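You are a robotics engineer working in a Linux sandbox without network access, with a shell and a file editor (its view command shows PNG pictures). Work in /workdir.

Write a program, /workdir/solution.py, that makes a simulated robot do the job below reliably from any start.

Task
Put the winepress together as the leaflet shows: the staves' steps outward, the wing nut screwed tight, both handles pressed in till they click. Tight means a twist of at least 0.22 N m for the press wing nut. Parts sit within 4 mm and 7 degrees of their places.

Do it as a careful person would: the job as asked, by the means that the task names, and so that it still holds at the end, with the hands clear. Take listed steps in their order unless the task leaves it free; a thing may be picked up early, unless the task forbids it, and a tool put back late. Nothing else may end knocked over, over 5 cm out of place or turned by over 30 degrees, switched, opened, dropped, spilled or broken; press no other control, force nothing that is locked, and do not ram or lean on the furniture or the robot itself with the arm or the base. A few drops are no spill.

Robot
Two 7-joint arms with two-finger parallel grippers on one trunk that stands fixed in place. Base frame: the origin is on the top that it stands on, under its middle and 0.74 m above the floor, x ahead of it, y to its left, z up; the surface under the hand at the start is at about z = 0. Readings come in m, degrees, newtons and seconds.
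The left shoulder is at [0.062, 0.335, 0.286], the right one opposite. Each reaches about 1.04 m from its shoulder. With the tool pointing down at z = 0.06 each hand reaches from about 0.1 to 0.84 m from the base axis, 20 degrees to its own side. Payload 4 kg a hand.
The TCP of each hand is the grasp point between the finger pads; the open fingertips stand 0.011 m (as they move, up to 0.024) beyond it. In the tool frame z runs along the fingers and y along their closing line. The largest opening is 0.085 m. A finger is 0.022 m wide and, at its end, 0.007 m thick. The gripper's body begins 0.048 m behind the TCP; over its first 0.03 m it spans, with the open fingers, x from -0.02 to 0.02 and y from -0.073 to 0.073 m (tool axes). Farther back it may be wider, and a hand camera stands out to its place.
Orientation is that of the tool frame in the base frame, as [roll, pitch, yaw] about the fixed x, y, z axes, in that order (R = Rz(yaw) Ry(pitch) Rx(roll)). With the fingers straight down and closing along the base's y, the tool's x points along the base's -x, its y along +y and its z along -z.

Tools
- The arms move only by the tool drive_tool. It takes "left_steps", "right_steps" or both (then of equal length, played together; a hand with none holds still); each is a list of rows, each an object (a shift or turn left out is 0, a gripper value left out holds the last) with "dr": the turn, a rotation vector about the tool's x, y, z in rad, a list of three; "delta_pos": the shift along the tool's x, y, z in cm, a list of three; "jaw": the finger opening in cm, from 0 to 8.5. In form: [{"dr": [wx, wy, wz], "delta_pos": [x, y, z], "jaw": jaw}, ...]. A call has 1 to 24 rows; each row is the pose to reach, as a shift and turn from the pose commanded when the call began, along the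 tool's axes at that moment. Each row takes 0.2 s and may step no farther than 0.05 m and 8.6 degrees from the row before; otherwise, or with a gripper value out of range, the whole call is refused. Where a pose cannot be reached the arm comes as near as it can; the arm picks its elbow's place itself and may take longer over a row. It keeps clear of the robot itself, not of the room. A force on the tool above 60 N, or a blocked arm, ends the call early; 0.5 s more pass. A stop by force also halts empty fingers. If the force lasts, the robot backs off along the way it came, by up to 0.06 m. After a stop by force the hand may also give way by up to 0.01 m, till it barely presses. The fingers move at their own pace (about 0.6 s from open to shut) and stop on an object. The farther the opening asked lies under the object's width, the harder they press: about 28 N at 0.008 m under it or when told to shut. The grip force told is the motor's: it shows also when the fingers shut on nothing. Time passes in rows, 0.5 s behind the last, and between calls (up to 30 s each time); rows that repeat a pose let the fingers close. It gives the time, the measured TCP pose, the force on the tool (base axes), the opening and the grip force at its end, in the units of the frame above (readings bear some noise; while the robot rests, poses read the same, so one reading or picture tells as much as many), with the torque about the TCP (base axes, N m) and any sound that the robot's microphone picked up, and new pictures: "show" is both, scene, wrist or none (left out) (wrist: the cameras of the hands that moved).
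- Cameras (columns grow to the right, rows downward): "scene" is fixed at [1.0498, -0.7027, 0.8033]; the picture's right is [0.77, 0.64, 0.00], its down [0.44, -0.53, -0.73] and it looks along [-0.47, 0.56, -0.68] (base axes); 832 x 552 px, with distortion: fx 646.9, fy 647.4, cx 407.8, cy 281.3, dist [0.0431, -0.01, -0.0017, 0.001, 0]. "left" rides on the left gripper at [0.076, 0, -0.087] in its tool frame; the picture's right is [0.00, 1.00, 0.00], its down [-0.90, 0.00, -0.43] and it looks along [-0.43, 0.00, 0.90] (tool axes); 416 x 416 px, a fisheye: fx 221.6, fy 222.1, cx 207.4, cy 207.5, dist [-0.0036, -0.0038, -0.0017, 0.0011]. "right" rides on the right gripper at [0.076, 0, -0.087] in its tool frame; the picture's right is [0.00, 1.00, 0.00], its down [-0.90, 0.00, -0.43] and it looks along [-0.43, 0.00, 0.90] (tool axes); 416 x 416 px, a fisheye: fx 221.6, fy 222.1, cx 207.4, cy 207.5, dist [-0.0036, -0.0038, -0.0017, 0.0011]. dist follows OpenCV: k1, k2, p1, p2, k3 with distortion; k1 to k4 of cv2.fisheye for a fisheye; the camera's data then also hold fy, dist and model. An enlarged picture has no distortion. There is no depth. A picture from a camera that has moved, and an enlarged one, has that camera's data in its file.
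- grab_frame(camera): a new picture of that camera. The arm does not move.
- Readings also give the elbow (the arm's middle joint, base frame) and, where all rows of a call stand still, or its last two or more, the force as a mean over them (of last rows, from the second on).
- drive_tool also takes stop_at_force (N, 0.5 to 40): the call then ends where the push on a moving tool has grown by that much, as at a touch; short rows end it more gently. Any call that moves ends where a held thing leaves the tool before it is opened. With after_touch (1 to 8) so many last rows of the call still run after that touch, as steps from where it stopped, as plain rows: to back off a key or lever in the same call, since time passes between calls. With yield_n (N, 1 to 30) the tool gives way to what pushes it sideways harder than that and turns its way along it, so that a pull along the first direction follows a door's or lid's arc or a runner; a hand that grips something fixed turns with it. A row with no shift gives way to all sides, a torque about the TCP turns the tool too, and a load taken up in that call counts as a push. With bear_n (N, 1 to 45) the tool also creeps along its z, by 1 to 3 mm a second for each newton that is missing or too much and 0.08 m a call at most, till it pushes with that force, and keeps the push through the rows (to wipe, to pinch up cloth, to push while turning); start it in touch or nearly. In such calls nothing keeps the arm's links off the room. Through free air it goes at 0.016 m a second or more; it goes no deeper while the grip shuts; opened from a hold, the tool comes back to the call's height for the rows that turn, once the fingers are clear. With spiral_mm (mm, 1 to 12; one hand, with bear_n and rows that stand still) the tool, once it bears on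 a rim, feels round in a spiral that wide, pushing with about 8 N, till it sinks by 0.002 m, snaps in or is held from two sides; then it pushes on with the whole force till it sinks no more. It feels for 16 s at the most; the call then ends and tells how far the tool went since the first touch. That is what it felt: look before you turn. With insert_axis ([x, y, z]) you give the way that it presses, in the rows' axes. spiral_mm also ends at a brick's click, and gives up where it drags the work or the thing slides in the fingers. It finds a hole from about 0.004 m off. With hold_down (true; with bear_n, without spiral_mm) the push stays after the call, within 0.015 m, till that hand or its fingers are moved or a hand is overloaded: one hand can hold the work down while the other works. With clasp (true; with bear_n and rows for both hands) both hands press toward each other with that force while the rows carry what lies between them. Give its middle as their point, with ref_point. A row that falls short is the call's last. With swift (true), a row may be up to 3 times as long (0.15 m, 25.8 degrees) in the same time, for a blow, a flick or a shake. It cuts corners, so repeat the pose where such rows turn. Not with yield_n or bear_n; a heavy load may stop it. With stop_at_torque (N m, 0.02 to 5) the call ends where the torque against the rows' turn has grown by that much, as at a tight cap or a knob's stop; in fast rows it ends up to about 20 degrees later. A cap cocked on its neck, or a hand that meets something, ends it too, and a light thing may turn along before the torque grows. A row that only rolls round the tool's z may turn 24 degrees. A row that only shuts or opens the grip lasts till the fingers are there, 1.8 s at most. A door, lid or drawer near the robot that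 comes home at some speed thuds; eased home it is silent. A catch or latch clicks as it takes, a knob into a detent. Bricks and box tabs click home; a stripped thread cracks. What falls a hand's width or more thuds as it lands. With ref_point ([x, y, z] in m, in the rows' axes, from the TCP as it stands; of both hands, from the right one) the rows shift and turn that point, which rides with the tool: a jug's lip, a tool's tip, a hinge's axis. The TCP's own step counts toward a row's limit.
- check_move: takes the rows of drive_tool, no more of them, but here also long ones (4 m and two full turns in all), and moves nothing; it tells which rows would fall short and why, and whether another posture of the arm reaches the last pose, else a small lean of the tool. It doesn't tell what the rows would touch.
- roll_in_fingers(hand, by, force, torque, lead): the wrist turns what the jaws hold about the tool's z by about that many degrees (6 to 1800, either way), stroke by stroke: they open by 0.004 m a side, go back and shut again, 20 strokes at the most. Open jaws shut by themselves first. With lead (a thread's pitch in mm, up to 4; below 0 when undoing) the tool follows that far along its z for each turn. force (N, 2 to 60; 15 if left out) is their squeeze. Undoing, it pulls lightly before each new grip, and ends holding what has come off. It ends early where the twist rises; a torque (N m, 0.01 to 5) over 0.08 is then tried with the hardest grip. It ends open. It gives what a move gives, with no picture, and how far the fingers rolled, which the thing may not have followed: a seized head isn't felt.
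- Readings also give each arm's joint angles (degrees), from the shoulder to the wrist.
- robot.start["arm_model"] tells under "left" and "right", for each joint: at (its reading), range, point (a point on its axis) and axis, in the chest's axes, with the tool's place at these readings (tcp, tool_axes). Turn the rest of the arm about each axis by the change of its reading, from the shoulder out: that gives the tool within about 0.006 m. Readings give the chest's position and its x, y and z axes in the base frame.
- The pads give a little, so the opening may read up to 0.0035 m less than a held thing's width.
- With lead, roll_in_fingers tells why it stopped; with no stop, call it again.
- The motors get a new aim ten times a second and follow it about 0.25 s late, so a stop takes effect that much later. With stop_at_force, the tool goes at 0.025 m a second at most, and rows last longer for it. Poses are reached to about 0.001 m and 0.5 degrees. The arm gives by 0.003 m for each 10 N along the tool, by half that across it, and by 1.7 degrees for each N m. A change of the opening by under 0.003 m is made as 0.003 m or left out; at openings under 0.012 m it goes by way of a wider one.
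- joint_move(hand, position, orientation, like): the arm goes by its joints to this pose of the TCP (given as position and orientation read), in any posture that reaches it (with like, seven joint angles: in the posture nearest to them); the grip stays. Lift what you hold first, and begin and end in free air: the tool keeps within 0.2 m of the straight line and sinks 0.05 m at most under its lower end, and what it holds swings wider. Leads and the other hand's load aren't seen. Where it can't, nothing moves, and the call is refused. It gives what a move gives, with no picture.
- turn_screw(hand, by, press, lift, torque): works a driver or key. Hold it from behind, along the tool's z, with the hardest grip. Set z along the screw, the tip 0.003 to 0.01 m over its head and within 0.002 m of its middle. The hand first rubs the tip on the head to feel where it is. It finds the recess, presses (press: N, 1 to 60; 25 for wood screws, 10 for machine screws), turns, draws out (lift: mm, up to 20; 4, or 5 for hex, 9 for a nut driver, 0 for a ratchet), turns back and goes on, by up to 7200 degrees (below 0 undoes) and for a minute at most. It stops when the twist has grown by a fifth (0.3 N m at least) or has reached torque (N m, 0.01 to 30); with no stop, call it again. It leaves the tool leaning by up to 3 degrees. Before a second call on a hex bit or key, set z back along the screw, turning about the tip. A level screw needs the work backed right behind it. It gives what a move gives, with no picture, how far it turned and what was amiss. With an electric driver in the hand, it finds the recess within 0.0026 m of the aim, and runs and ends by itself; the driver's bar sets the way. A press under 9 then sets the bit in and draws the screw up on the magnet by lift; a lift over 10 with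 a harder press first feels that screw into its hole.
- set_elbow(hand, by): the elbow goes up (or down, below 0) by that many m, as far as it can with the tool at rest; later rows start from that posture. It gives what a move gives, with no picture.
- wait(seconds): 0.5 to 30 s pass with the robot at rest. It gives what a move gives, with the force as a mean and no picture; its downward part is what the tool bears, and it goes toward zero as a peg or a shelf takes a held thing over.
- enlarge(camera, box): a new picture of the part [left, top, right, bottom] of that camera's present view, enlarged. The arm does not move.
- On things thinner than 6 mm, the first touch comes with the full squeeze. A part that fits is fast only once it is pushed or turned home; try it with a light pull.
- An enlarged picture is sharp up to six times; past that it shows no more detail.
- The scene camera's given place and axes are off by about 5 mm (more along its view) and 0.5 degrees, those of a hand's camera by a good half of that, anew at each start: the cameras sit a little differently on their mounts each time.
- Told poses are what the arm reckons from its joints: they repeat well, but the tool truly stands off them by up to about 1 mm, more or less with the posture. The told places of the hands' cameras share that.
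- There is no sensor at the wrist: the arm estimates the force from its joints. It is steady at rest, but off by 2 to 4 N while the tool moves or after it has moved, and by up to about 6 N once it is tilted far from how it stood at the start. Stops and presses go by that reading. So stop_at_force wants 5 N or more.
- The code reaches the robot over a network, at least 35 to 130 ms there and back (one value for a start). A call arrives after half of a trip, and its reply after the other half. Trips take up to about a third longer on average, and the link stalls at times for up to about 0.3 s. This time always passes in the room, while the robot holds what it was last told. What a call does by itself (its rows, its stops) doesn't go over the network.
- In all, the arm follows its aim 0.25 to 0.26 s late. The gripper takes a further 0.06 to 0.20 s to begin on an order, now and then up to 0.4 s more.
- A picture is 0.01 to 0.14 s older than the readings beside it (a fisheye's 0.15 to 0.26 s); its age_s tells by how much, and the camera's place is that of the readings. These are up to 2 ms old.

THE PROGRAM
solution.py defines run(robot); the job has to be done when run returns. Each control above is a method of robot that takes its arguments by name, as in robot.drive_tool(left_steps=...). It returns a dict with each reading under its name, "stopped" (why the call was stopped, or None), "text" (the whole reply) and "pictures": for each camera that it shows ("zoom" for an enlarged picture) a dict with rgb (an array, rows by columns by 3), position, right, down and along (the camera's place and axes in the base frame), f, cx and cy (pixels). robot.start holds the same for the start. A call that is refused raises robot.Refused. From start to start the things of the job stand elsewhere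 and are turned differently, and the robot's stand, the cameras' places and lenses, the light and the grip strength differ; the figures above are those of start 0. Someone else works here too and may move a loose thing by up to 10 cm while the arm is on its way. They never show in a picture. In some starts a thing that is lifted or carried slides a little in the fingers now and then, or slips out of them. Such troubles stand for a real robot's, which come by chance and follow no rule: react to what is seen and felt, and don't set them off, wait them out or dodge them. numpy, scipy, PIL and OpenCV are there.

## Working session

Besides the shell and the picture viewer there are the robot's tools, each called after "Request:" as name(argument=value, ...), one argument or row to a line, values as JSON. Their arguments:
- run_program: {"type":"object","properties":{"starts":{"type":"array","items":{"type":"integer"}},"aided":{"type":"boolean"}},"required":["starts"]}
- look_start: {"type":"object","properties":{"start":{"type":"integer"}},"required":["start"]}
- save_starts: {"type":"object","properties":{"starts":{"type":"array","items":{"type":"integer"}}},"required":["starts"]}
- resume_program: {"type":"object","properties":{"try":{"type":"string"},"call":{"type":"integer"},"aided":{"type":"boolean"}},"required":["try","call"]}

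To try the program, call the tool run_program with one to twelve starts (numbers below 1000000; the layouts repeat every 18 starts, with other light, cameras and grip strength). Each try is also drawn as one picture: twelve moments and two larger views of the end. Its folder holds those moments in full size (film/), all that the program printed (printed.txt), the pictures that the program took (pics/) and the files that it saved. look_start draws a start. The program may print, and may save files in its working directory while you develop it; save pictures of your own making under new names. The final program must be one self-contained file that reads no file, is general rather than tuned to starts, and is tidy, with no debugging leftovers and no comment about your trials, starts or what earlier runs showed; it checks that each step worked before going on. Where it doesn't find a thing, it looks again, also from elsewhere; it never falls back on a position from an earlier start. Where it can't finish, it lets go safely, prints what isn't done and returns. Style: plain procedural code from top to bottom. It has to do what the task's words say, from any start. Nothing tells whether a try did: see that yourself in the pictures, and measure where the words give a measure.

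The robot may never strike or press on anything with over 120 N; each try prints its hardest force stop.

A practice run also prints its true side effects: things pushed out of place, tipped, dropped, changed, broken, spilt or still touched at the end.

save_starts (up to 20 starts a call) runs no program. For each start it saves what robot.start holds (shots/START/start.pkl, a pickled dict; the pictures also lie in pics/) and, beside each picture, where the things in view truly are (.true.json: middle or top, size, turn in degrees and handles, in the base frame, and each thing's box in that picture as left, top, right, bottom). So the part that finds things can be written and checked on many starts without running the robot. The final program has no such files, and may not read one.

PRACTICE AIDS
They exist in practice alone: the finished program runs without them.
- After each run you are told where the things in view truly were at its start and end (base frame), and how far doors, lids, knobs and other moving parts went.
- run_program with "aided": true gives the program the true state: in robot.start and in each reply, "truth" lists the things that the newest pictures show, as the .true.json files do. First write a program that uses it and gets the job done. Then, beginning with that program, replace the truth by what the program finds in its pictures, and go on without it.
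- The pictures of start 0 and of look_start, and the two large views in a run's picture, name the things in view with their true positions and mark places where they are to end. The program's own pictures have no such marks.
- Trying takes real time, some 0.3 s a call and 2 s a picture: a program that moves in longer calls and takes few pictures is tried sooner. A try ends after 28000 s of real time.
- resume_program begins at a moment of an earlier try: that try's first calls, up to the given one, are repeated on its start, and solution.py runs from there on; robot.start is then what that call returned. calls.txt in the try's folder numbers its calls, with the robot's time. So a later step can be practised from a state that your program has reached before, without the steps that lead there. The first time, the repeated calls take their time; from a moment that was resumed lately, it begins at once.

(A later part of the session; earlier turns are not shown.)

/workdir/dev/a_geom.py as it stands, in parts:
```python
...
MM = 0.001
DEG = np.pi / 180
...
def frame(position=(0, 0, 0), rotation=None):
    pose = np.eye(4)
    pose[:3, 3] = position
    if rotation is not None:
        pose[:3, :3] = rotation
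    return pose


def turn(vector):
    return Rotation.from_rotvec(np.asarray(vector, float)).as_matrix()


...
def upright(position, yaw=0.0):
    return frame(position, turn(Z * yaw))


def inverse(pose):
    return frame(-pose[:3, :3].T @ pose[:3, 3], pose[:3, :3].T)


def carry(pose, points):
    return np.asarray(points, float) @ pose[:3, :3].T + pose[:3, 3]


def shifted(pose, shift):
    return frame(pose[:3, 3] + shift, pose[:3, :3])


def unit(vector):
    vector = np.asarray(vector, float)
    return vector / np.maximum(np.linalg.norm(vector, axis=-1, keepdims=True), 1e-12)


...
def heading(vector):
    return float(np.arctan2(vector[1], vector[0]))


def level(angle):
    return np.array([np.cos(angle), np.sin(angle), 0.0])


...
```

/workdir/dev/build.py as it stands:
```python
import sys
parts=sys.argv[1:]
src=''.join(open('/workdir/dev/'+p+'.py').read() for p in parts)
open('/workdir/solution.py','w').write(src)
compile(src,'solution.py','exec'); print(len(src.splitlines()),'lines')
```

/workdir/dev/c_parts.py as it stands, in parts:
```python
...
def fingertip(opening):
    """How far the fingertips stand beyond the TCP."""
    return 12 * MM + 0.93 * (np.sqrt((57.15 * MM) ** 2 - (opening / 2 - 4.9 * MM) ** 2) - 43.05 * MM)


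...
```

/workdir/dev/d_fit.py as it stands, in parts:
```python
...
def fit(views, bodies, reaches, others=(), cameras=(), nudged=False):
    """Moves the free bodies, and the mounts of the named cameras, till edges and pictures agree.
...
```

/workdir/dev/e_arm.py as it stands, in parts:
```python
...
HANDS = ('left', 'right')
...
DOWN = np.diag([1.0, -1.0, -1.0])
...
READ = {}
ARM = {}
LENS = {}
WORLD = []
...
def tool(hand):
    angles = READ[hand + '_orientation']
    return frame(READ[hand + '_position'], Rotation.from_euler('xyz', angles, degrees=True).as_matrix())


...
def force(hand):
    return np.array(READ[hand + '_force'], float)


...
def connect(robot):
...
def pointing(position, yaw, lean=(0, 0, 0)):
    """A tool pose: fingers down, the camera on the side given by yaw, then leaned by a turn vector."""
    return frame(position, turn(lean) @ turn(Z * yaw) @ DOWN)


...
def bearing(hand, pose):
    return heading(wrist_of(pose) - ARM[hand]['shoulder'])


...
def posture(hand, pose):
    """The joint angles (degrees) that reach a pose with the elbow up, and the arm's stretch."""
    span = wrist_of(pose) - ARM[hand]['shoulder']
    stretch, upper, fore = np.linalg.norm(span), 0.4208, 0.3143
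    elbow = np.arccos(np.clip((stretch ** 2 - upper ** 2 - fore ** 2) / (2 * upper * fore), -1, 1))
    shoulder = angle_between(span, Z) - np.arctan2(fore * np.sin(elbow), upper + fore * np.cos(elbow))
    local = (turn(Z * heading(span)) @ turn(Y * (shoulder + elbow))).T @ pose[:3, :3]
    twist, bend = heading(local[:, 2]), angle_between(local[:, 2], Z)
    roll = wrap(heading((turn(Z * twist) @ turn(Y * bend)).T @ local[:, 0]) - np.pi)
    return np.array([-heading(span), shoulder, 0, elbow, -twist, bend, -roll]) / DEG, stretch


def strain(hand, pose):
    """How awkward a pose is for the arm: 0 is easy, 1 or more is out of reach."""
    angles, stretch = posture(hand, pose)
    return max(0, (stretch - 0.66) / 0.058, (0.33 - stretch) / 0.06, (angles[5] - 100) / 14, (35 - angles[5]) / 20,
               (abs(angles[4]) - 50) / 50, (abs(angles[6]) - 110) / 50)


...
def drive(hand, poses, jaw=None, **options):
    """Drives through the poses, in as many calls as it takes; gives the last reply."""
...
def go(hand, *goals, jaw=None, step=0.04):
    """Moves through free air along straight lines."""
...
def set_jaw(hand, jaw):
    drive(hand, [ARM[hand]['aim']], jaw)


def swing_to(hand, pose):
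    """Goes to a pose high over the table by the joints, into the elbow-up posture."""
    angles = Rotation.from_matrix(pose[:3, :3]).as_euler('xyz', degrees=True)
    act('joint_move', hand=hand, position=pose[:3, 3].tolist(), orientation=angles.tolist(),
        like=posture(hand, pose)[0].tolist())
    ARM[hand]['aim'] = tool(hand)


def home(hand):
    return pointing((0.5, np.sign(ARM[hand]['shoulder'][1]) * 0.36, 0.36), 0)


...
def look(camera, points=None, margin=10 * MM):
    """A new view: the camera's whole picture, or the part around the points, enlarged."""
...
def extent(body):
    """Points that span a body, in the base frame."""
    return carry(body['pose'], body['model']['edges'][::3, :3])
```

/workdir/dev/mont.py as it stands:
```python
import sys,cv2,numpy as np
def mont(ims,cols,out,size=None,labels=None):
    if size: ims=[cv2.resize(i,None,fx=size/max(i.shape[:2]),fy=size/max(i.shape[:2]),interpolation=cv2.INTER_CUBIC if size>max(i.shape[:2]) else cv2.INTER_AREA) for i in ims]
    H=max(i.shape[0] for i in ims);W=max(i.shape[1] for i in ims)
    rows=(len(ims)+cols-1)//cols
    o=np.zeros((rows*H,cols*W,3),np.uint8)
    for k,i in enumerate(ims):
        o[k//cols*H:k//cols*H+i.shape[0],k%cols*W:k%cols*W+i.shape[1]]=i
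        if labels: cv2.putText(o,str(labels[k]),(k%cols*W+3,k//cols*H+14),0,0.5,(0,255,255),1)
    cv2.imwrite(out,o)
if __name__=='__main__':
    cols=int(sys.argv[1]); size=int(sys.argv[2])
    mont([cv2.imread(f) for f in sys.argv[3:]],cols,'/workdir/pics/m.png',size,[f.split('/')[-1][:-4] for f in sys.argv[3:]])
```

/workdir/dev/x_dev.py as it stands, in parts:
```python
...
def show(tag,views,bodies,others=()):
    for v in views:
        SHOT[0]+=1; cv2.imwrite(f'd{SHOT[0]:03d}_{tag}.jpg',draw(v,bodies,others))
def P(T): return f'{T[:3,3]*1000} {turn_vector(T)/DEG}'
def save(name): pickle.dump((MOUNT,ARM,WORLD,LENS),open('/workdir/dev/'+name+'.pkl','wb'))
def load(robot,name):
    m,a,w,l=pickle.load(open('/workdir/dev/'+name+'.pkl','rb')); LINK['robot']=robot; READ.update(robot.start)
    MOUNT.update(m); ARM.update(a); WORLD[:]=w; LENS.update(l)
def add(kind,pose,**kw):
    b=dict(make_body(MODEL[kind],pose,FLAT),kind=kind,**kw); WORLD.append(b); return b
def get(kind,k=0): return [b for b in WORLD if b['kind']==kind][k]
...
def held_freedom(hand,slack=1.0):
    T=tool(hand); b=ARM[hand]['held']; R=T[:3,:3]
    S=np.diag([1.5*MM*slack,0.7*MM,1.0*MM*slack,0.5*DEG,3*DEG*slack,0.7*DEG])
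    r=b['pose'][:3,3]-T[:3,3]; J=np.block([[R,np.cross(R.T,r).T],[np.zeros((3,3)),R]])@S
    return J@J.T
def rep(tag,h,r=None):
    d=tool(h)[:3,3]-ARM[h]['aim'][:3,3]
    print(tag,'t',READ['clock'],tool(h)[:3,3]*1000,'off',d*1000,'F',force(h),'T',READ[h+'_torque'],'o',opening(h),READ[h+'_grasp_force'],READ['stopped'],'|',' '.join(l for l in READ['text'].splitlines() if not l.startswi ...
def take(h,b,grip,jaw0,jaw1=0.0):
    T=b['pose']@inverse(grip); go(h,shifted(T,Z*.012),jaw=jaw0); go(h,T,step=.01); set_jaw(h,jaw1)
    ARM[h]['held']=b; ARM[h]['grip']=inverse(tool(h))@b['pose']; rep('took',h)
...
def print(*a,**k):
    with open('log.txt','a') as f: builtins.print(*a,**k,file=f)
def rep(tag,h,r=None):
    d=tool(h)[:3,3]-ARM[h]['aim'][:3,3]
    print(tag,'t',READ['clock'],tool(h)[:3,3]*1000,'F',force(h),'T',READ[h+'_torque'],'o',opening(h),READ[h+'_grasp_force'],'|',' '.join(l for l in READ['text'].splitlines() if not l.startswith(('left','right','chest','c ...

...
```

```bash
cd /workdir; cat > dev/x10.py <<'E'

def lying(tip,yaw):
    z=level(yaw)*np.cos(5*DEG)+Z*np.sin(5*DEG); y=unit(np.cross(z,Z)); return frame(tip,np.column_stack([np.cross(y,z),y,z]))
def hgrip(phi,at,beyond,flip):
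    R=turn(Y*phi)@turn(Z*flip)@DOWN
    return inverse(frame(Z*at+R[:,2]*(beyond-fingertip(.022)),R))
def see(h,b):
    v=look(h,extent(b)); p0=b['pose'].copy(); b['freedom']=np.array([4*MM,4*MM,.3*MM,.02,.02,.2]); fit([v],[b],[5*MM,3*MM,2*MM,1.2*MM],others=WORLD); print('seen',P(inverse(p0)@b['pose']),b['support']); show('see',[v],[b],WORLD)
    b['pose']=lying(b['pose'][:3,3],heading(b['pose'][:3,2]))
def run(robot):
    load(robot,'s6'); h='left'; st=get('stand'); nut=get('nut'); ARM[h]['aim']=tool(h)
    d=upright((.5331,-.080,0),-138*DEG)@inverse(st['pose'])
    for w in WORLD: w['pose']=d@w['pose']
    nut['pose']=upright((.5331,-.08,.1583),-7.1*DEG)
    go(h,shifted(tool(h),Z*.08))
    for tip,yaw,side,alpha in (((.426,.1593,.0158),18,1,50),((.542,.1853,.0158),180,-1,35)):
        b=add('handle',lying(tip,yaw*DEG))
        grip=min([hgrip(85*DEG,36*MM,9*MM,f) for f in (0,np.pi)],key=lambda g:abs(posture(h,b['pose']@inverse(g))[0][6]))
        T=b['pose']@inverse(grip); go(h,shifted(T,Z*.25),shifted(T,Z*.07),jaw=.036); see(h,b); take(h,b,grip,.036)
        G=lying((.6,.22,.0158),90*DEG)@inverse(ARM[h]['grip']); go(h,shifted(tool(h),Z*.04),shifted(G,Z*.04),shifted(G,Z*.003))
        drive(h,[G],stop_at_force=5); ARM[h]['held']=None; set_jaw(h,.04); go(h,shifted(G,Z*.07)); see(h,b); see(h,b)
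        grip=min([hgrip((85-alpha)*DEG,34*MM,(9.5-11*np.sin(alpha*DEG))/np.cos(alpha*DEG)*MM,f) for f in (0,np.pi)],key=lambda g:-(b['pose']@inverse(g))[2,0])
        T=b['pose']@inverse(grip); go(h,shifted(T,Z*.07)); print(READ['left_joint angles'],posture(h,tool(h))); see(h,b); take(h,b,grip,.04)
        hole=carry(nut['pose'],(side*.046,0,.0158))
        goal=min([upright(hole,a*30*DEG) for a in range(12)],key=lambda g:strain(h,g@inverse(grip))+abs(posture(h,g@inverse(grip))[0][6])/1000)
        G=goal@inverse(ARM[h]['grip']); go(h,shifted(T,Z*.24),shifted(G,Z*.05),shifted(G,Z*.006)); print(READ['left_joint angles'],posture(h,tool(h)))
        b['freedom']=held_freedom(h,2); nut['freedom']=np.array([2*MM,2*MM,.5*MM,1e-3,1e-3,.03]); p0=b['pose'].copy()
        vs=[look(c,np.vstack([extent(b),extent(nut)])) for c in (h,'scene')]; fit(vs,[b,nut],[4*MM,2*MM,1.2*MM,1.2*MM],others=WORLD,nudged=True); show('in',vs,[b,nut],WORLD); print('in',P(inverse(p0)@b['pose']),b['support'],nut['support'])
        ARM[h]['grip']=inverse(tool(h))@b['pose']; hole=carry(nut['pose'],(side*.046,0,.0158)); goal=frame(hole,goal[:3,:3]); G=goal@inverse(ARM[h]['grip'])
        go(h,shifted(G,Z*.003)); drive(h,[shifted(G,Z*-.012)],stop_at_force=7); rep('set',h); print(P(inverse(goal)@b['pose']))
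        ARM[h]['held']=None; set_jaw(h,.036); go(h,tool(h)@frame(Z*-.04)); 
        def status(tag):
            b['freedom']=np.array([1*MM,1*MM,4*MM,.05,.05,.05]); vs=[look(c,np.vstack([extent(b),extent(nut)])) for c in (h,'scene')]; fit(vs,[b,nut],[4*MM,2*MM,1.2*MM,1.2*MM],others=WORLD,nudged=True); show(tag,vs,[b,nut],WORLD); print(tag,P(inverse(nut['pose'])@b['pose']),b['support'],nut['support'],P(nut['pose']))
        status('stood')
        top=carry(b['pose'],Z*53.5*MM); A=pointing(top+Z*(fingertip(0)+4*MM),bearing(h,pointing(top,0)))
        go(h,shifted(tool(h),Z*.05),shifted(A,Z*.02),A,jaw=0); set_jaw(h,0)
        for k in range(2,26):
            r=drive(h,[shifted(A,Z*-k*MM)]*3); rep(f'press{k}',h)
            if force(h)[2]>42 or r['stopped']: break
        go(h,shifted(A,Z*.03),jaw=.05); status('end')
        go(h,shifted(A,Z*.06))
    save('s7')
E
python3 dev/build.py a_geom b_shapes c_parts d_fit e_arm x_dev x10
```

```text
816 lines
```

Request:
resume_program(
  try="018_start0",
  call=528,
  aided=true,
)

```text
start 0: the program ran to its end; ended at 1060 s after 115 calls; force stops 0; side effects: none; picture: runs/019_start0/film.png
truly, at the start (base frame, m): winepress stand middle [0.525, -0.076, 0.088], turned -119.0 degrees; oak stave middle [0.685, -0.467, 0.058], turned 0.0 degrees; oak stave middle [0.685, -0.411, 0.058], turned 0.0 degrees; oak stave middle [0.685, -0.355, 0.058], turned 0.0 degrees; oak stave middle [0.685, -0.299, 0.058], turned 0.0 degrees; oak stave middle [0.685, -0.243, 0.058], turned 0.0 degrees; oak stave middle [0.615, -0.467, 0.058], turned 0.0 degrees; oak stave middle [0.615, -0.411, 0.058], turned 0.0 degrees; oak stave middle [0.615, -0.355, 0.058], turned 0.0 degrees; oak stave middle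 [0.615, -0.299, 0.058], turned 0.0 degrees; oak stave middle [0.615, -0.243, 0.058], turned 0.0 degrees; press plate middle [0.459, -0.47, 0.031], turned -175.0 degrees; press block middle [0.487, -0.382, 0.021], turned 106.0 degrees; press block middle [0.515, -0.257, 0.021], turned 90.0 degrees; thrust collar middle [0.417, -0.289, 0.013], turned 126.0 degrees; wide hoop middle [0.651, 0.173, 0.015], turned 87.0 degrees
truly, at the end (base frame, m): winepress stand middle [0.527, -0.073, 0.088], turned -138.0 degrees; oak stave middle [0.478, -0.086, 0.086], turned -174.0 degrees; oak stave middle [0.485, -0.052, 0.086], turned 150.0 degrees; oak stave middle [0.51, -0.029, 0.086], turned 115.0 degrees; oak stave middle [0.544, -0.026, 0.086], turned 78.0 degrees; oak stave middle [0.574, -0.043, 0.086], turned 43.0 degrees; oak stave middle [0.588, -0.074, 0.086], turned 6.0 degrees; oak stave middle [0.581, -0.107, 0.086], turned -30.0 degrees; oak stave middle [0.555, -0.131, 0.086], turned -65.0 degrees; oak stave middle [0.521, -0.134, 0.086], turned -102.0 degrees; oak stave middle [0.492, -0.117, 0.086], turned -137.0 degrees; press plate middle [0.533, -0.08, 0.077], turned -129.0 degrees; press block middle [0.533, -0.08, 0.111], turned 132.0 degrees; press block middle [0.533, -0.08, 0.136], turned 132.0 degrees; thrust collar middle [0.532, -0.079, 0.153], turned 167.0 degrees; wide hoop middle [0.533, -0.079, 0.083], turned 42.0 degrees
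```

```bash
cd /workdir; cut -c1-170 runs/019_start0/log.txt | sed 's/ T \[.*| / /'; python3 dev/mont.py 6 330 $(ls runs/019_start0/d*.jpg | grep -v see)
```

```text
seen [ 0.11 -0.13  0.81] [1.3  0.4  0.12] 0.9798015571433363
took t 924.3 [459.6 171.8  35.8] F [-0.6  0.1  2.6] 
seen [ 0.09 -0.44 -0.  ] [-0.07  0.93 -0.01] 0.9678926888627525
seen [-0.06 -0.22  0.25] [0.01 1.02 0.  ] 0.9650803973957752
[-44.8, 70.0, -56.9, 78.3, 3.8, 58.4, 98.5] (array([ -17.93,   54.92,    0.  ,   80.48,   49.57,   72.94, -135.67]), np.float64(0.5653282376504246))
seen [ 0.05 -0.6  -0.02] [-0.01  1.13 -0.  ] 0.8927707435838681
took t 942.0 [598.9 272.   34.1] F [0.5 0.8 0.3] 
[43.2, 52.1, -30.5, 54.6, 59.0, 85.3, 76.3] (array([ 55.67,  49.2 ,   0.  ,  54.39, -36.15,  76.39, -85.08]), np.float64(0.6556365823383142))
in [-0.2   0.03 -1.2 ] [0.44 0.22 0.21] 0.9560137891558874 0.9646077580954286
set t 951.1 [566.5 -92.7 217.8] F [-0.8  1.3  3.4] 
[ 0.23  0.14 -9.93] [-0.05  0.22 -0.08]
stood [45.81 -0.02  5.83] [  -0.1     0.35 -142.83] 0.973997560177593 0.9489933468638531 [532.39 -79.95 157.75] [-0.    0.03 -7.24]
press2 t 960.8 [577.8 -86.3 243.7] F [0.  0.6 0.8] 
press3 t 961.9 [578.  -86.3 242.8] F [0.  0.5 1.1] 
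press4 t 963.1 [578.1 -86.4 241.8] F [0.2 0.4 0.9] 
press5 t 964.2 [578.2 -86.4 240.9] F [0.5 0.6 1.8] 
press6 t 965.4 [578.2 -86.4 240.8] F [0.4 0.5 3.5] 
press7 t 966.5 [578.2 -86.4 240.7] F [0.5 0.6 4.9] 
press8 t 967.7 [578.2 -86.5 240.7] F [0.3 0.7 6.2] 
press9 t 968.9 [578.3 -86.6 240.6] F [0.3 0.6 7.4] 
press10 t 970.0 [578.1 -86.3 240.6] F [0.4 0.4 8.2] 
press11 t 971.2 [578.1 -86.5 240. ] F [-0.7  1.1  8.5] heard: snap
press12 t 972.3 [578.2 -86.6 240. ] F [-0.9  1.1  9.6] 
press13 t 973.5 [578.1 -86.4 240. ] F [-0.1  0.2 10.5] 
press14 t 974.6 [578.3 -86.5 240. ] F [-1.3  1.3 12.1] 
press15 t 975.8 [578.2 -86.4 240. ] F [-0.6  0.  13. ] 
press16 t 976.9 [578.3 -86.5 240. ] F [-1.8  1.2 14.5] 
press17 t 978.0 [578.2 -86.4 240. ] F [-0.6 -0.2 15.4] 
press18 t 979.2 [578.3 -86.6 240. ] F [-2.2  1.3 16.9] 
press19 t 980.4 [578.2 -86.4 240. ] F [-0.7 -0.1 17.8] 
press20 t 981.5 [578.2 -86.4 240. ] F [-0.6 -0.2 19.2] 
press21 t 982.7 [578.3 -86.6 240. ] F [-2.5  1.6 20.6] 
press22 t 983.8 [578.2 -86.4 239.9] F [-1.4  0.4 21.6] 
press23 t 985.0 [578.2 -86.4 239.9] F [-1.5  0.5 23. ] 
press24 t 986.1 [578.2 -86.4 239.9] F [-1.7  0.8 24.1] 
press25 t 987.3 [578.2 -86.4 239.9] F [-2.1  1.  25.5] 
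end [45.86  0.01  4.53] [   0.     -0.17 -142.83] 0.9638424861792366 0.962379549140194 [532.69 -80.58 158.52] [-0.01  0.03 -7.24]
seen [ 0.35 -3.42 -0.71] [2.03 1.84 0.24] 0.9987834975751705
took t 997.0 [507.4 180.8  35.2] F [-1.5  0.   1.3] 
seen [-0.02  0.39  1.02] [-0.37  1.62 -0.04] 0.9416976864820459
seen [ 0.05 -0.19 -0.02] [-0.06  1.31 -0.01] 0.9401142783055254
[-41.4, 66.6, -64.0, 80.7, 24.5, 58.0, 77.9] (array([ -11.35,   48.27,    0.  ,   82.73,   38.91,   63.35, -124.11]), np.float64(0.5561910579861707))
seen [ 0.08 -0.67  1.3 ] [-0.    1.21 -0.  ] 0.9655172413793104
took t 1009.4 [600.7 267.6  36.5] F [0.8 0.6 1.4] 
[2.3, 51.0, -33.1, 71.2, -26.6, 69.2, -74.6] (array([18.95, 46.44,  0.  , 72.06, 50.12, 79.44, 61.1 ]), np.float64(0.5977678916622373))
in [ 0.08  0.16 -1.13] [0.41 0.51 0.15] 0.9265009039453483 0.9159966112188279
set t 1019.7 [495.3 -60.2 212.4] F [0.  1.6 6.6] 
[-0.2  -0.34 -9.84] [-0.05  0.21 -0.22]
stood [-45.7   -0.18   5.93] [-0.22 -0.17 67.21] 0.9019440096694982 0.9314190154122236 [533.34 -79.6  157.48] [ 0.02  0.06 -7.43]
press2 t 1030.7 [488.3 -73.6 243.5] F [-1.6 -0.8  0.7] 
press3 t 1031.9 [488.1 -73.6 242.5] F [-1.4 -0.9  0.8] 
press4 t 1033.1 [488.2 -73.4 241.3] F [-1.2 -0.7  1. ] 
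press5 t 1034.3 [488.3 -73.5 241. ] F [-1.1 -0.6  2.3] 
press6 t 1035.4 [488.3 -73.5 241. ] F [-1.1 -0.6  3.5] 
press7 t 1036.6 [488.4 -73.6 241. ] F [-1.2 -0.4  4.9] 
press8 t 1037.7 [488.5 -73.8 240.9] F [-1.3 -0.2  6.3] 
press9 t 1038.9 [488.4 -74.1 241.1] F [-1.6  0.1  7.7] 
press10 t 1040.0 [488.2 -73.8 241.1] F [-1.2 -0.1  9.1] 
press11 t 1041.2 [488.3 -74.1 241.1] F [-2.   0.7 10.6] 
press12 t 1042.3 [488.2 -73.9 241. ] F [-1.7  0.1 11.8] 
press13 t 1043.5 [488.2 -74.1 241. ] F [-2.1  0.7 13.3] 
press14 t 1044.6 [488.1 -74.1 241. ] F [-2.3  0.8 14.7] 
press15 t 1045.8 [488.3 -74.3 241. ] F [-2.3  1.4 15.7] 
press16 t 1046.9 [488.3 -74.3 240.9] F [-2.4  1.5 17.1] 
press17 t 1048.1 [488.4 -74.6 240.9] F [-2.5  1.4 18.2] 
press18 t 1049.2 [488.3 -74.  239.9] F [-3.6  2.8 18.8] heard: snap
press19 t 1050.4 [488.3 -74.  239.9] F [-3.1  2.  19.8] 
press20 t 1051.5 [488.3 -74.  239.9] F [-3.5  2.3 21.3] 
press21 t 1052.7 [488.3 -74.  239.9] F [-3.8  2.7 22.8] 
press22 t 1053.8 [488.3 -74.  239.9] F [-4.1  3.  24.1] 
press23 t 1055.0 [488.3 -74.  239.9] F [-4.3  3.3 25.6] 
press24 t 1056.2 [488.3 -74.1 239.9] F [-4.5  3.6 27. ] 
press25 t 1057.3 [488.3 -74.1 239.9] F [-4.8  3.8 28.3] 
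end [-45.82   0.06   4.89] [ 0.17 -0.07 66.81] 0.9139411814157528 0.9384967363681935 [533.04 -80.13 158.17] [ 0.    0.06 -6.98]
```

View /workdir/pics/m.png

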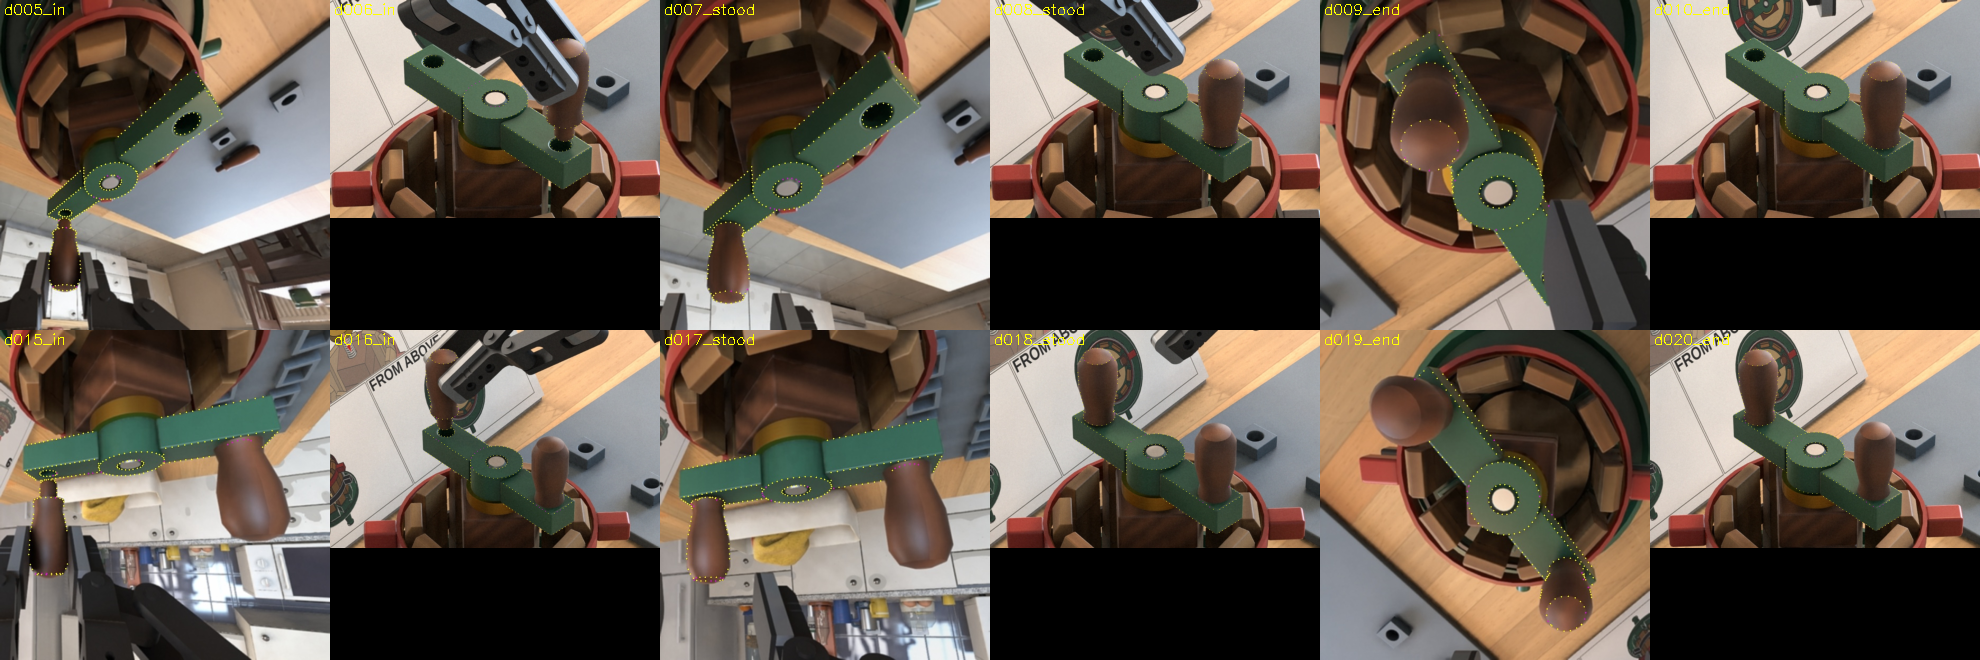

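```bash
cd /workdir
python3 - <<'E'
s=open('/workdir/dev/e_arm.py').read()
s=s.replace("""    return np.array([-heading(span), shoulder, 0, elbow, -twist, bend, -roll]) / DEG, stretch
""","""    side = np.sign(ARM[hand]['shoulder'][1])
    return np.array([-side * heading(span), shoulder, 0, elbow, side * twist, bend, side * roll]) / DEG, stretch
""").replace("pointing((0.5, np.sign(ARM[hand]['shoulder'][1]) * 0.36, 0.36), 0)","pointing((0.46, np.sign(ARM[hand]['shoulder'][1]) * 0.32, 0.41), 0)")
open('/workdir/dev/e_arm.py','w').write(s)
E
cat > dev/x11.py <<'E'

def run(robot):
    connect(robot); t0=time.time()
    for h in HANDS:
        print(h,READ[h+'_position'],READ[h+'_joint angles']); p=tool(h); drive(h,[shifted(p,Z*k/3*(.42-p[2,3])) for k in (1,2,3)])
    for h in HANDS: swing_to(h,home(h)); print(READ[h+'_joint angles'],READ['clock'])
    out={}
    for h,s in (('left',1),('right',-1)):
        out[h]=look(h,[(x,s*y,0) for x in (.25,.8) for y in (.04,.6)],0)
        out[h+'all']=look(h)
        out[h+'mid']=look(h,[(x,s*y,0) for x in (.25,.72) for y in (-.2,.2)],0)
    out['scene']=look('scene')
    for n,y in (('sl',.25),('sr',-.3)): out[n]=look('scene',[(.54,y,.03)],.3)
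    for v in out.values(): v['image']=np.round(v['image']).astype('u1')
    pickle.dump((out,LENS['left']['f'],ARM,{k:v for k,v in READ.items() if k!='pictures'}),open('survey.pkl','wb')); print('real',time.time()-t0)
E
python3 dev/build.py a_geom b_shapes c_parts d_fit e_arm x_dev x11
```

```text
790 lines
```

Request:
run_program(
  starts=[0,2,3,7,9,13,16,17],
  aided=true,
)

```text
start 0: the program ran to its end; ended at 19 s after 13 calls; force stops 0; side effects: none; picture: runs/020_start0/film.png
truly, at the start (base frame, m): winepress stand middle [0.525, -0.076, 0.088], turned -119.0 degrees; oak stave middle [0.685, -0.467, 0.058], turned 0.0 degrees; oak stave middle [0.685, -0.411, 0.058], turned 0.0 degrees; oak stave middle [0.685, -0.355, 0.058], turned 0.0 degrees; oak stave middle [0.685, -0.299, 0.058], turned 0.0 degrees; oak stave middle [0.685, -0.243, 0.058], turned 0.0 degrees; oak stave middle [0.615, -0.467, 0.058], turned 0.0 degrees; oak stave middle [0.615, -0.411, 0.058], turned 0.0 degrees; oak stave middle [0.615, -0.355, 0.058], turned 0.0 degrees; oak stave middle [0.615, -0.299, 0.058], turned 0.0 degrees; oak stave middle [0.615, -0.243, 0.058], turned 0.0 degrees; press plate middle [0.459, -0.47, 0.031], turned -175.0 degrees; press block middle [0.487, -0.382, 0.021], turned 106.0 degrees; press block middle [0.515, -0.257, 0.021], turned 90.0 degrees; thrust collar middle [0.417, -0.289, 0.013], turned 126.0 degrees; wide hoop middle [0.651, 0.173, 0.015], turned 87.0 degrees
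truly, at the end (base frame, m): winepress stand middle [0.525, -0.076, 0.088], turned -119.0 degrees; oak stave middle [0.685, -0.467, 0.058], turned 0.0 degrees; oak stave middle [0.685, -0.411, 0.058], turned 0.0 degrees; oak stave middle [0.685, -0.355, 0.058], turned 0.0 degrees; oak stave middle [0.685, -0.299, 0.058], turned 0.0 degrees; oak stave middle [0.685, -0.243, 0.058], turned 0.0 degrees; oak stave middle [0.615, -0.467, 0.058], turned 0.0 degrees; oak stave middle [0.615, -0.411, 0.058], turned 0.0 degrees; oak stave middle [0.615, -0.355, 0.058], turned 0.0 degrees; oak stave middle [0.615, -0.299, 0.058], turned 0.0 degrees; oak stave middle [0.615, -0.243, 0.058], turned 0.0 degrees; press plate middle [0.459, -0.47, 0.031], turned -175.0 degrees; press block middle [0.487, -0.382, 0.021], turned 106.0 degrees; press block middle [0.515, -0.257, 0.021], turned 90.0 degrees; thrust collar middle [0.417, -0.289, 0.013], turned 126.0 degrees; wide hoop middle [0.651, 0.173, 0.015], turned 87.0 degrees

start 2: the program ran to its end; ended at 19 s after 13 calls; force stops 0; side effects: none; picture: runs/020_start2/film.png
truly, at the start (base frame, m): winepress stand middle [0.521, 0.005, 0.088], turned -84.0 degrees; oak stave middle [0.585, -0.417, 0.058], turned 0.0 degrees; oak stave middle [0.585, -0.361, 0.058], turned 0.0 degrees; oak stave middle [0.585, -0.305, 0.058], turned 0.0 degrees; oak stave middle [0.585, -0.249, 0.058], turned 0.0 degrees; oak stave middle [0.585, -0.193, 0.058], turned 0.0 degrees; oak stave middle [0.515, -0.417, 0.058], turned 0.0 degrees; oak stave middle [0.515, -0.361, 0.058], turned 0.0 degrees; oak stave middle [0.515, -0.305, 0.058], turned 0.0 degrees; oak stave middle [0.515, -0.249, 0.058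], turned 0.0 degrees; oak stave middle [0.515, -0.193, 0.058], turned 0.0 degrees; press plate middle [0.375, -0.387, 0.031], turned 90.0 degrees; press block middle [0.415, -0.285, 0.021], turned 90.0 degrees; press block middle [0.408, -0.147, 0.017], turned -92.0 degrees; thrust collar middle [0.268, -0.276, 0.005], turned -81.0 degrees; wide hoop middle [0.549, 0.231, 0.015], turned 89.0 degrees
truly, at the end (base frame, m): winepress stand middle [0.521, 0.005, 0.088], turned -84.0 degrees; oak stave middle [0.585, -0.417, 0.058], turned 0.0 degrees; oak stave middle [0.585, -0.361, 0.058], turned 0.0 degrees; oak stave middle [0.585, -0.305, 0.058], turned 0.0 degrees; oak stave middle [0.585, -0.249, 0.058], turned 0.0 degrees; oak stave middle [0.585, -0.193, 0.058], turned 0.0 degrees; oak stave middle [0.515, -0.417, 0.058], turned 0.0 degrees; oak stave middle [0.515, -0.361, 0.058], turned 0.0 degrees; oak stave middle [0.515, -0.305, 0.058], turned 0.0 degrees; oak stave middle [0.515, -0.249, 0.058], turned 0.0 degrees; oak stave middle [0.515, -0.193, 0.058], turned 0.0 degrees; press plate middle [0.375, -0.387, 0.031], turned 90.0 degrees; press block middle [0.415, -0.285, 0.021], turned 90.0 degrees; press block middle [0.408, -0.147, 0.017], turned -92.0 degrees; thrust collar middle [0.268, -0.276, 0.005], turned -81.0 degrees; wide hoop middle [0.549, 0.231, 0.015], turned 89.0 degrees

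start 3: the program ran to its end; ended at 19 s after 13 calls; force stops 0; side effects: none; picture: runs/020_start3/film.png
truly, at the start (base frame, m): winepress stand middle [0.442, 0.008, 0.088], turned 87.0 degrees; oak stave middle [0.635, -0.417, 0.058], turned 0.0 degrees; oak stave middle [0.635, -0.361, 0.058], turned 0.0 degrees; oak stave middle [0.635, -0.305, 0.058], turned 0.0 degrees; oak stave middle [0.635, -0.249, 0.058], turned 0.0 degrees; oak stave middle [0.635, -0.193, 0.058], turned 0.0 degrees; oak stave middle [0.565, -0.417, 0.058], turned 0.0 degrees; oak stave middle [0.565, -0.361, 0.058], turned 0.0 degrees; oak stave middle [0.565, -0.305, 0.058], turned 0.0 degrees; oak stave middle [0.565, -0.249, 0.058], turned 0.0 degrees; oak stave middle [0.565, -0.193, 0.058], turned 0.0 degrees; press plate middle [0.433, -0.407, 0.031], turned 33.0 degrees; press block middle [0.508, -0.295, 0.021], turned -16.0 degrees; press block middle [0.465, -0.207, 0.021], turned 90.0 degrees; thrust collar middle [0.313, -0.268, 0.005], turned 170.0 degrees; wide hoop middle [0.597, 0.227, 0.015], turned 91.0 degrees
truly, at the end (base frame, m): winepress stand middle [0.442, 0.008, 0.088], turned 87.0 degrees; oak stave middle [0.635, -0.417, 0.058], turned 0.0 degrees; oak stave middle [0.635, -0.361, 0.058], turned 0.0 degrees; oak stave middle [0.635, -0.305, 0.058], turned 0.0 degrees; oak stave middle [0.635, -0.249, 0.058], turned 0.0 degrees; oak stave middle [0.635, -0.193, 0.058], turned 0.0 degrees; oak stave middle [0.565, -0.417, 0.058], turned 0.0 degrees; oak stave middle [0.565, -0.361, 0.058], turned 0.0 degrees; oak stave middle [0.565, -0.305, 0.058], turned 0.0 degrees; oak stave middle [0.565, -0.249, 0.058],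 turned 0.0 degrees; oak stave middle [0.565, -0.193, 0.058], turned 0.0 degrees; press plate middle [0.433, -0.407, 0.031], turned 33.0 degrees; press block middle [0.508, -0.295, 0.021], turned -16.0 degrees; press block middle [0.465, -0.207, 0.021], turned 90.0 degrees; thrust collar middle [0.313, -0.268, 0.005], turned 170.0 degrees; wide hoop middle [0.597, 0.227, 0.015], turned 91.0 degrees

start 7: the program ran to its end; ended at 19 s after 13 calls; force stops 0; side effects: none; picture: runs/020_start7/film.png
truly, at the start (base frame, m): winepress stand middle [0.434, -0.01, 0.088], turned 81.0 degrees; oak stave middle [0.585, -0.417, 0.058], turned 0.0 degrees; oak stave middle [0.585, -0.361, 0.058], turned 0.0 degrees; oak stave middle [0.585, -0.305, 0.058], turned 0.0 degrees; oak stave middle [0.585, -0.249, 0.058], turned 0.0 degrees; oak stave middle [0.585, -0.193, 0.058], turned 0.0 degrees; oak stave middle [0.515, -0.417, 0.058], turned 0.0 degrees; oak stave middle [0.515, -0.361, 0.058], turned 0.0 degrees; oak stave middle [0.515, -0.305, 0.058], turned 0.0 degrees; oak stave middle [0.515, -0.249, 0.058], turned 0.0 degrees; oak stave middle [0.515, -0.193, 0.058], turned 0.0 degrees; press plate middle [0.36, -0.381, 0.031], turned -29.0 degrees; press block middle [0.415, -0.285, 0.021], turned 90.0 degrees; press block middle [0.406, -0.18, 0.021], turned -21.0 degrees; thrust collar middle [0.313, -0.223, 0.013], turned -116.0 degrees; wide hoop middle [0.545, 0.22, 0.015], turned 90.0 degrees
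truly, at the end (base frame, m): winepress stand middle [0.434, -0.01, 0.088], turned 81.0 degrees; oak stave middle [0.585, -0.417, 0.058], turned 0.0 degrees; oak stave middle [0.585, -0.361, 0.058], turned 0.0 degrees; oak stave middle [0.585, -0.305, 0.058], turned 0.0 degrees; oak stave middle [0.585, -0.249, 0.058], turned 0.0 degrees; oak stave middle [0.585, -0.193, 0.058], turned 0.0 degrees; oak stave middle [0.515, -0.417, 0.058], turned 0.0 degrees; oak stave middle [0.515, -0.361, 0.058], turned 0.0 degrees; oak stave middle [0.515, -0.305, 0.058], turned 0.0 degrees; oak stave middle [0.515, -0.249, 0.058], turned 0.0 degrees; oak stave middle [0.515, -0.193, 0.058], turned 0.0 degrees; press plate middle [0.36, -0.381, 0.031], turned -29.0 degrees; press block middle [0.415, -0.285, 0.021], turned 90.0 degrees; press block middle [0.406, -0.18, 0.021], turned -21.0 degrees; thrust collar middle [0.313, -0.223, 0.013], turned -116.0 degrees; wide hoop middle [0.545, 0.22, 0.015], turned 90.0 degrees

start 9: the program ran to its end; ended at 18 s after 13 calls; force stops 0; side effects: none; picture: runs/020_start9/film.png
truly, at the start (base frame, m): winepress stand middle [0.528, -0.058, 0.088], turned -178.0 degrees; oak stave middle [0.685, -0.467, 0.058], turned 0.0 degrees; oak stave middle [0.685, -0.411, 0.058], turned 0.0 degrees; oak stave middle [0.685, -0.355, 0.058], turned 0.0 degrees; oak stave middle [0.685, -0.299, 0.058], turned 0.0 degrees; oak stave middle [0.685, -0.243, 0.058], turned 0.0 degrees; oak stave middle [0.615, -0.467, 0.058], turned 0.0 degrees; oak stave middle [0.615, -0.411, 0.058], turned 0.0 degrees; oak stave middle [0.615, -0.355, 0.058], turned 0.0 degrees; oak stave middle [0.615, -0.299, 0.058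], turned 0.0 degrees; oak stave middle [0.615, -0.243, 0.058], turned 0.0 degrees; press plate middle [0.475, -0.437, 0.031], turned 90.0 degrees; press block middle [0.527, -0.298, 0.021], turned 155.0 degrees; press block middle [0.52, -0.207, 0.018], turned 90.0 degrees; thrust collar middle [0.406, -0.263, 0.013], turned -18.0 degrees; wide hoop middle [0.629, 0.185, 0.015], turned -91.0 degrees
truly, at the end (base frame, m): winepress stand middle [0.528, -0.058, 0.088], turned -178.0 degrees; oak stave middle [0.685, -0.467, 0.058], turned 0.0 degrees; oak stave middle [0.685, -0.411, 0.058], turned 0.0 degrees; oak stave middle [0.685, -0.355, 0.058], turned 0.0 degrees; oak stave middle [0.685, -0.299, 0.058], turned 0.0 degrees; oak stave middle [0.685, -0.243, 0.058], turned 0.0 degrees; oak stave middle [0.615, -0.467, 0.058], turned 0.0 degrees; oak stave middle [0.615, -0.411, 0.058], turned 0.0 degrees; oak stave middle [0.615, -0.355, 0.058], turned 0.0 degrees; oak stave middle [0.615, -0.299, 0.058], turned 0.0 degrees; oak stave middle [0.615, -0.243, 0.058], turned 0.0 degrees; press plate middle [0.475, -0.437, 0.031], turned 90.0 degrees; press block middle [0.527, -0.298, 0.021], turned 155.0 degrees; press block middle [0.52, -0.207, 0.018], turned 90.0 degrees; thrust collar middle [0.406, -0.263, 0.013], turned -18.0 degrees; wide hoop middle [0.629, 0.185, 0.015], turned -91.0 degrees

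start 13: the program ran to its end; ended at 19 s after 13 calls; force stops 0; side effects: none; picture: runs/020_start13/film.png
truly, at the start (base frame, m): winepress stand middle [0.609, -0.052, 0.088], turned 82.0 degrees; oak stave middle [0.685, -0.467, 0.058], turned 0.0 degrees; oak stave middle [0.685, -0.411, 0.058], turned 0.0 degrees; oak stave middle [0.685, -0.355, 0.058], turned 0.0 degrees; oak stave middle [0.685, -0.299, 0.058], turned 0.0 degrees; oak stave middle [0.685, -0.243, 0.058], turned 0.0 degrees; oak stave middle [0.615, -0.467, 0.058], turned 0.0 degrees; oak stave middle [0.615, -0.411, 0.058], turned 0.0 degrees; oak stave middle [0.615, -0.355, 0.058], turned 0.0 degrees; oak stave middle [0.615, -0.299, 0.058], turned 0.0 degrees; oak stave middle [0.615, -0.243, 0.058], turned 0.0 degrees; press plate middle [0.482, -0.464, 0.031], turned -92.0 degrees; press block middle [0.497, -0.351, 0.021], turned -171.0 degrees; press block middle [0.515, -0.257, 0.021], turned 90.0 degrees; thrust collar middle [0.418, -0.344, 0.013], turned 68.0 degrees; wide hoop middle [0.67, 0.232, 0.015], turned 132.0 degrees
truly, at the end (base frame, m): winepress stand middle [0.609, -0.052, 0.088], turned 82.0 degrees; oak stave middle [0.685, -0.467, 0.058], turned 0.0 degrees; oak stave middle [0.685, -0.411, 0.058], turned 0.0 degrees; oak stave middle [0.685, -0.355, 0.058], turned 0.0 degrees; oak stave middle [0.685, -0.299, 0.058], turned 0.0 degrees; oak stave middle [0.685, -0.243, 0.058], turned 0.0 degrees; oak stave middle [0.615, -0.467, 0.058], turned 0.0 degrees; oak stave middle [0.615, -0.411, 0.058], turned 0.0 degrees; oak stave middle [0.615, -0.355, 0.058], turned 0.0 degrees; oak stave middle [0.615, -0.299, 0.058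], turned 0.0 degrees; oak stave middle [0.615, -0.243, 0.058], turned 0.0 degrees; press plate middle [0.482, -0.464, 0.031], turned -92.0 degrees; press block middle [0.497, -0.351, 0.021], turned -171.0 degrees; press block middle [0.515, -0.257, 0.021], turned 90.0 degrees; thrust collar middle [0.418, -0.344, 0.013], turned 68.0 degrees; wide hoop middle [0.67, 0.232, 0.015], turned 132.0 degrees

start 16: the program ran to its end; ended at 20 s after 13 calls; force stops 0; side effects: none; picture: runs/020_start16/film.png
truly, at the start (base frame, m): winepress stand middle [0.516, 0.078, 0.088], turned -118.0 degrees; oak stave middle [0.635, -0.317, 0.058], turned 0.0 degrees; oak stave middle [0.635, -0.261, 0.058], turned 0.0 degrees; oak stave middle [0.635, -0.205, 0.058], turned 0.0 degrees; oak stave middle [0.635, -0.149, 0.058], turned 0.0 degrees; oak stave middle [0.635, -0.093, 0.058], turned 0.0 degrees; oak stave middle [0.565, -0.317, 0.058], turned 0.0 degrees; oak stave middle [0.565, -0.261, 0.058], turned 0.0 degrees; oak stave middle [0.565, -0.205, 0.058], turned 0.0 degrees; oak stave middle [0.565, -0.149, 0.058], turned 0.0 degrees; oak stave middle [0.565, -0.093, 0.058], turned 0.0 degrees; press plate middle [0.408, -0.282, 0.031], turned -41.0 degrees; press block middle [0.465, -0.185, 0.021], turned 90.0 degrees; press block middle [0.451, -0.09, 0.021], turned -178.0 degrees; thrust collar middle [0.366, -0.103, 0.013], turned 54.0 degrees; wide hoop middle [0.595, 0.32, 0.015], turned 90.0 degrees
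truly, at the end (base frame, m): winepress stand middle [0.516, 0.078, 0.088], turned -118.0 degrees; oak stave middle [0.635, -0.317, 0.058], turned 0.0 degrees; oak stave middle [0.635, -0.261, 0.058], turned 0.0 degrees; oak stave middle [0.635, -0.205, 0.058], turned 0.0 degrees; oak stave middle [0.635, -0.149, 0.058], turned 0.0 degrees; oak stave middle [0.635, -0.093, 0.058], turned 0.0 degrees; oak stave middle [0.565, -0.317, 0.058], turned 0.0 degrees; oak stave middle [0.565, -0.261, 0.058], turned 0.0 degrees; oak stave middle [0.565, -0.205, 0.058], turned 0.0 degrees; oak stave middle [0.565, -0.149, 0.058], turned 0.0 degrees; oak stave middle [0.565, -0.093, 0.058], turned 0.0 degrees; press plate middle [0.408, -0.282, 0.031], turned -41.0 degrees; press block middle [0.465, -0.185, 0.021], turned 90.0 degrees; press block middle [0.451, -0.09, 0.021], turned -178.0 degrees; thrust collar middle [0.366, -0.103, 0.013], turned 54.0 degrees; wide hoop middle [0.595, 0.32, 0.015], turned 90.0 degrees

start 17: the program ran to its end; ended at 20 s after 13 calls; force stops 0; side effects: none; picture: runs/020_start17/film.png
truly, at the start (base frame, m): winepress stand middle [0.559, 0.026, 0.088], turned -157.0 degrees; oak stave middle [0.635, -0.367, 0.058], turned 0.0 degrees; oak stave middle [0.635, -0.311, 0.058], turned 0.0 degrees; oak stave middle [0.635, -0.255, 0.058], turned 0.0 degrees; oak stave middle [0.635, -0.199, 0.058], turned 0.0 degrees; oak stave middle [0.635, -0.143, 0.058], turned 0.0 degrees; oak stave middle [0.565, -0.367, 0.058], turned 0.0 degrees; oak stave middle [0.565, -0.311, 0.058], turned 0.0 degrees; oak stave middle [0.565, -0.255, 0.058], turned 0.0 degrees; oak stave middle [0.565, -0.199, 0.058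], turned 0.0 degrees; oak stave middle [0.565, -0.143, 0.058], turned 0.0 degrees; press plate middle [0.437, -0.358, 0.031], turned -140.0 degrees; press block middle [0.439, -0.244, 0.021], turned 82.0 degrees; press block middle [0.465, -0.157, 0.021], turned 90.0 degrees; thrust collar middle [0.31, -0.224, 0.005], turned 104.0 degrees; wide hoop middle [0.595, 0.27, 0.015], turned 90.0 degrees
truly, at the end (base frame, m): winepress stand middle [0.559, 0.026, 0.088], turned -157.0 degrees; oak stave middle [0.635, -0.367, 0.058], turned 0.0 degrees; oak stave middle [0.635, -0.311, 0.058], turned 0.0 degrees; oak stave middle [0.635, -0.255, 0.058], turned 0.0 degrees; oak stave middle [0.635, -0.199, 0.058], turned 0.0 degrees; oak stave middle [0.635, -0.143, 0.058], turned 0.0 degrees; oak stave middle [0.565, -0.367, 0.058], turned 0.0 degrees; oak stave middle [0.565, -0.311, 0.058], turned 0.0 degrees; oak stave middle [0.565, -0.255, 0.058], turned 0.0 degrees; oak stave middle [0.565, -0.199, 0.058], turned 0.0 degrees; oak stave middle [0.565, -0.143, 0.058], turned 0.0 degrees; press plate middle [0.437, -0.358, 0.031], turned -140.0 degrees; press block middle [0.439, -0.244, 0.021], turned 82.0 degrees; press block middle [0.465, -0.157, 0.021], turned 90.0 degrees; thrust collar middle [0.31, -0.224, 0.005], turned 104.0 degrees; wide hoop middle [0.595, 0.27, 0.015], turned 90.0 degrees
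```

```bash
cd /workdir; for d in runs/02*; do echo $d $(stat -c %y $d/survey.pkl | cut -c12-19) $(cat $d/log.txt | tr '\n' ' ' | cut -c1-330); done
```

```text
runs/020_start0 00:22:05 left [0.5395, 0.0629, 0.3539] [20.2, 35.6, -20.5, 50.0, 11.8, 96.0, 144.1] right [0.3515, -0.2972, 0.3574] [110.3, -32.3, 64.6, 101.1, 28.9, 93.5, 132.2] [3.1, 11.7, 2.2, 74.3, -0.3, 93.9, -0.9] 10.4 [3.6, 12.0, 3.2, 74.0, -0.7, 94.3, -0.2] 18.0 real 34.24560356140137
runs/020_start13 00:21:29 left [0.4443, 0.1174, 0.3098] [6.9, 21.4, -31.9, 83.0, 11.3, 78.9, 140.8] right [0.3537, -0.2948, 0.3424] [111.1, -32.5, 66.1, 103.4, 29.5, 90.8, 131.7] [3.4, 11.6, 2.9, 74.4, -0.5, 93.8, -0.6] 10.3 [1.8, 11.8, 0.6, 74.2, -0.1, 94.0, -1.3] 17.9 real 41.71041417121887
runs/020_start16 00:21:32 left [0.4337, 0.1521, 0.3604] [3.9, 16.2, -29.6, 79.8, 7.9, 86.1, 146.9] right [0.4985, -0.3354, 0.3613] [24.9, 18.9, 37.8, 76.9, -11.4, 88.0, -168.2] [3.3, 11.9, 3.0, 74.1, -0.8, 94.1, -0.4] 10.5 [2.1, 11.9, 1.3, 74.1, -0.4, 94.1, -0.9] 19.7 real 43.22254753112793
runs/020_start17 00:22:09 left [0.3575, 0.1192, 0.3922] [14.5, 8.1, -24.4, 82.9, 3.3, 89.7, 141.0] right [0.3172, -0.2024, 0.4147] [41.2, -4.1, 13.7, 90.6, 1.0, 93.4, 152.4] [3.5, 11.9, 3.2, 74.1, -0.8, 94.1, -0.4] 10.4 [2.3, 12.0, 1.5, 74.1, -0.4, 94.0, -0.9] 18.9 real 35.999584436416626
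runs/020_start2 00:21:25 left [0.3612, 0.1058, 0.364] [18.8, 9.7, -21.5, 86.1, 3.6, 84.9, 139.7] right [0.365, -0.2798, 0.3548] [115.3, -30.9, 69.3, 99.6, 28.8, 92.1, 132.1] [3.2, 11.9, 2.5, 74.0, -0.4, 94.3, -0.5] 10.3 [1.4, 12.0, 0.1, 73.9, 0.0, 94.2, -1.2] 17.9 real 40.1352653503418
runs/020_start3 00:21:33 left [0.4542, 0.0711, 0.4164] [26.6, 23.1, -11.6, 57.7, 4.6, 99.5, 143.5] right [0.4535, -0.2991, 0.3093] [-44.9, 32.2, -80.4, 90.4, 31.9, 84.6, 142.9] [1.7, 11.9, 0.6, 74.0, -0.1, 94.1, -1.0] 10.4 [1.3, 11.8, 0.2, 74.1, -0.1, 94.0, -1.0] 18.6 real 44.01702404022217
runs/020_start7 00:22:03 left [0.3643, 0.0945, 0.3779] [21.7, 10.8, -19.8, 82.1, 3.6, 87.8, 138.6] right [0.3597, -0.2863, 0.3381] [113.9, -32.2, 68.6, 103.1, 29.7, 89.9, 131.2] [2.1, 11.7, 1.3, 74.3, -0.5, 93.8, -0.9] 10.2 [3.2, 11.9, 2.4, 74.1, -0.3, 94.0, -0.9] 17.7 real 34.934688091278076
runs/020_start9 00:22:06 left [0.3669, 0.0837, 0.3671] [22.8, 12.1, -20.2, 82.6, 4.1, 86.1, 137.2] right [0.3781, -0.2623, 0.3763] [119.8, -28.0, 73.8, 93.8, 26.9, 94.1, 134.0] [2.5, 11.8, 1.6, 74.1, -0.3, 94.1, -0.8] 10.0 [3.0, 11.8, 2.3, 74.2, -0.4, 93.9, -0.8] 17.6 real 35.84774899482727
```

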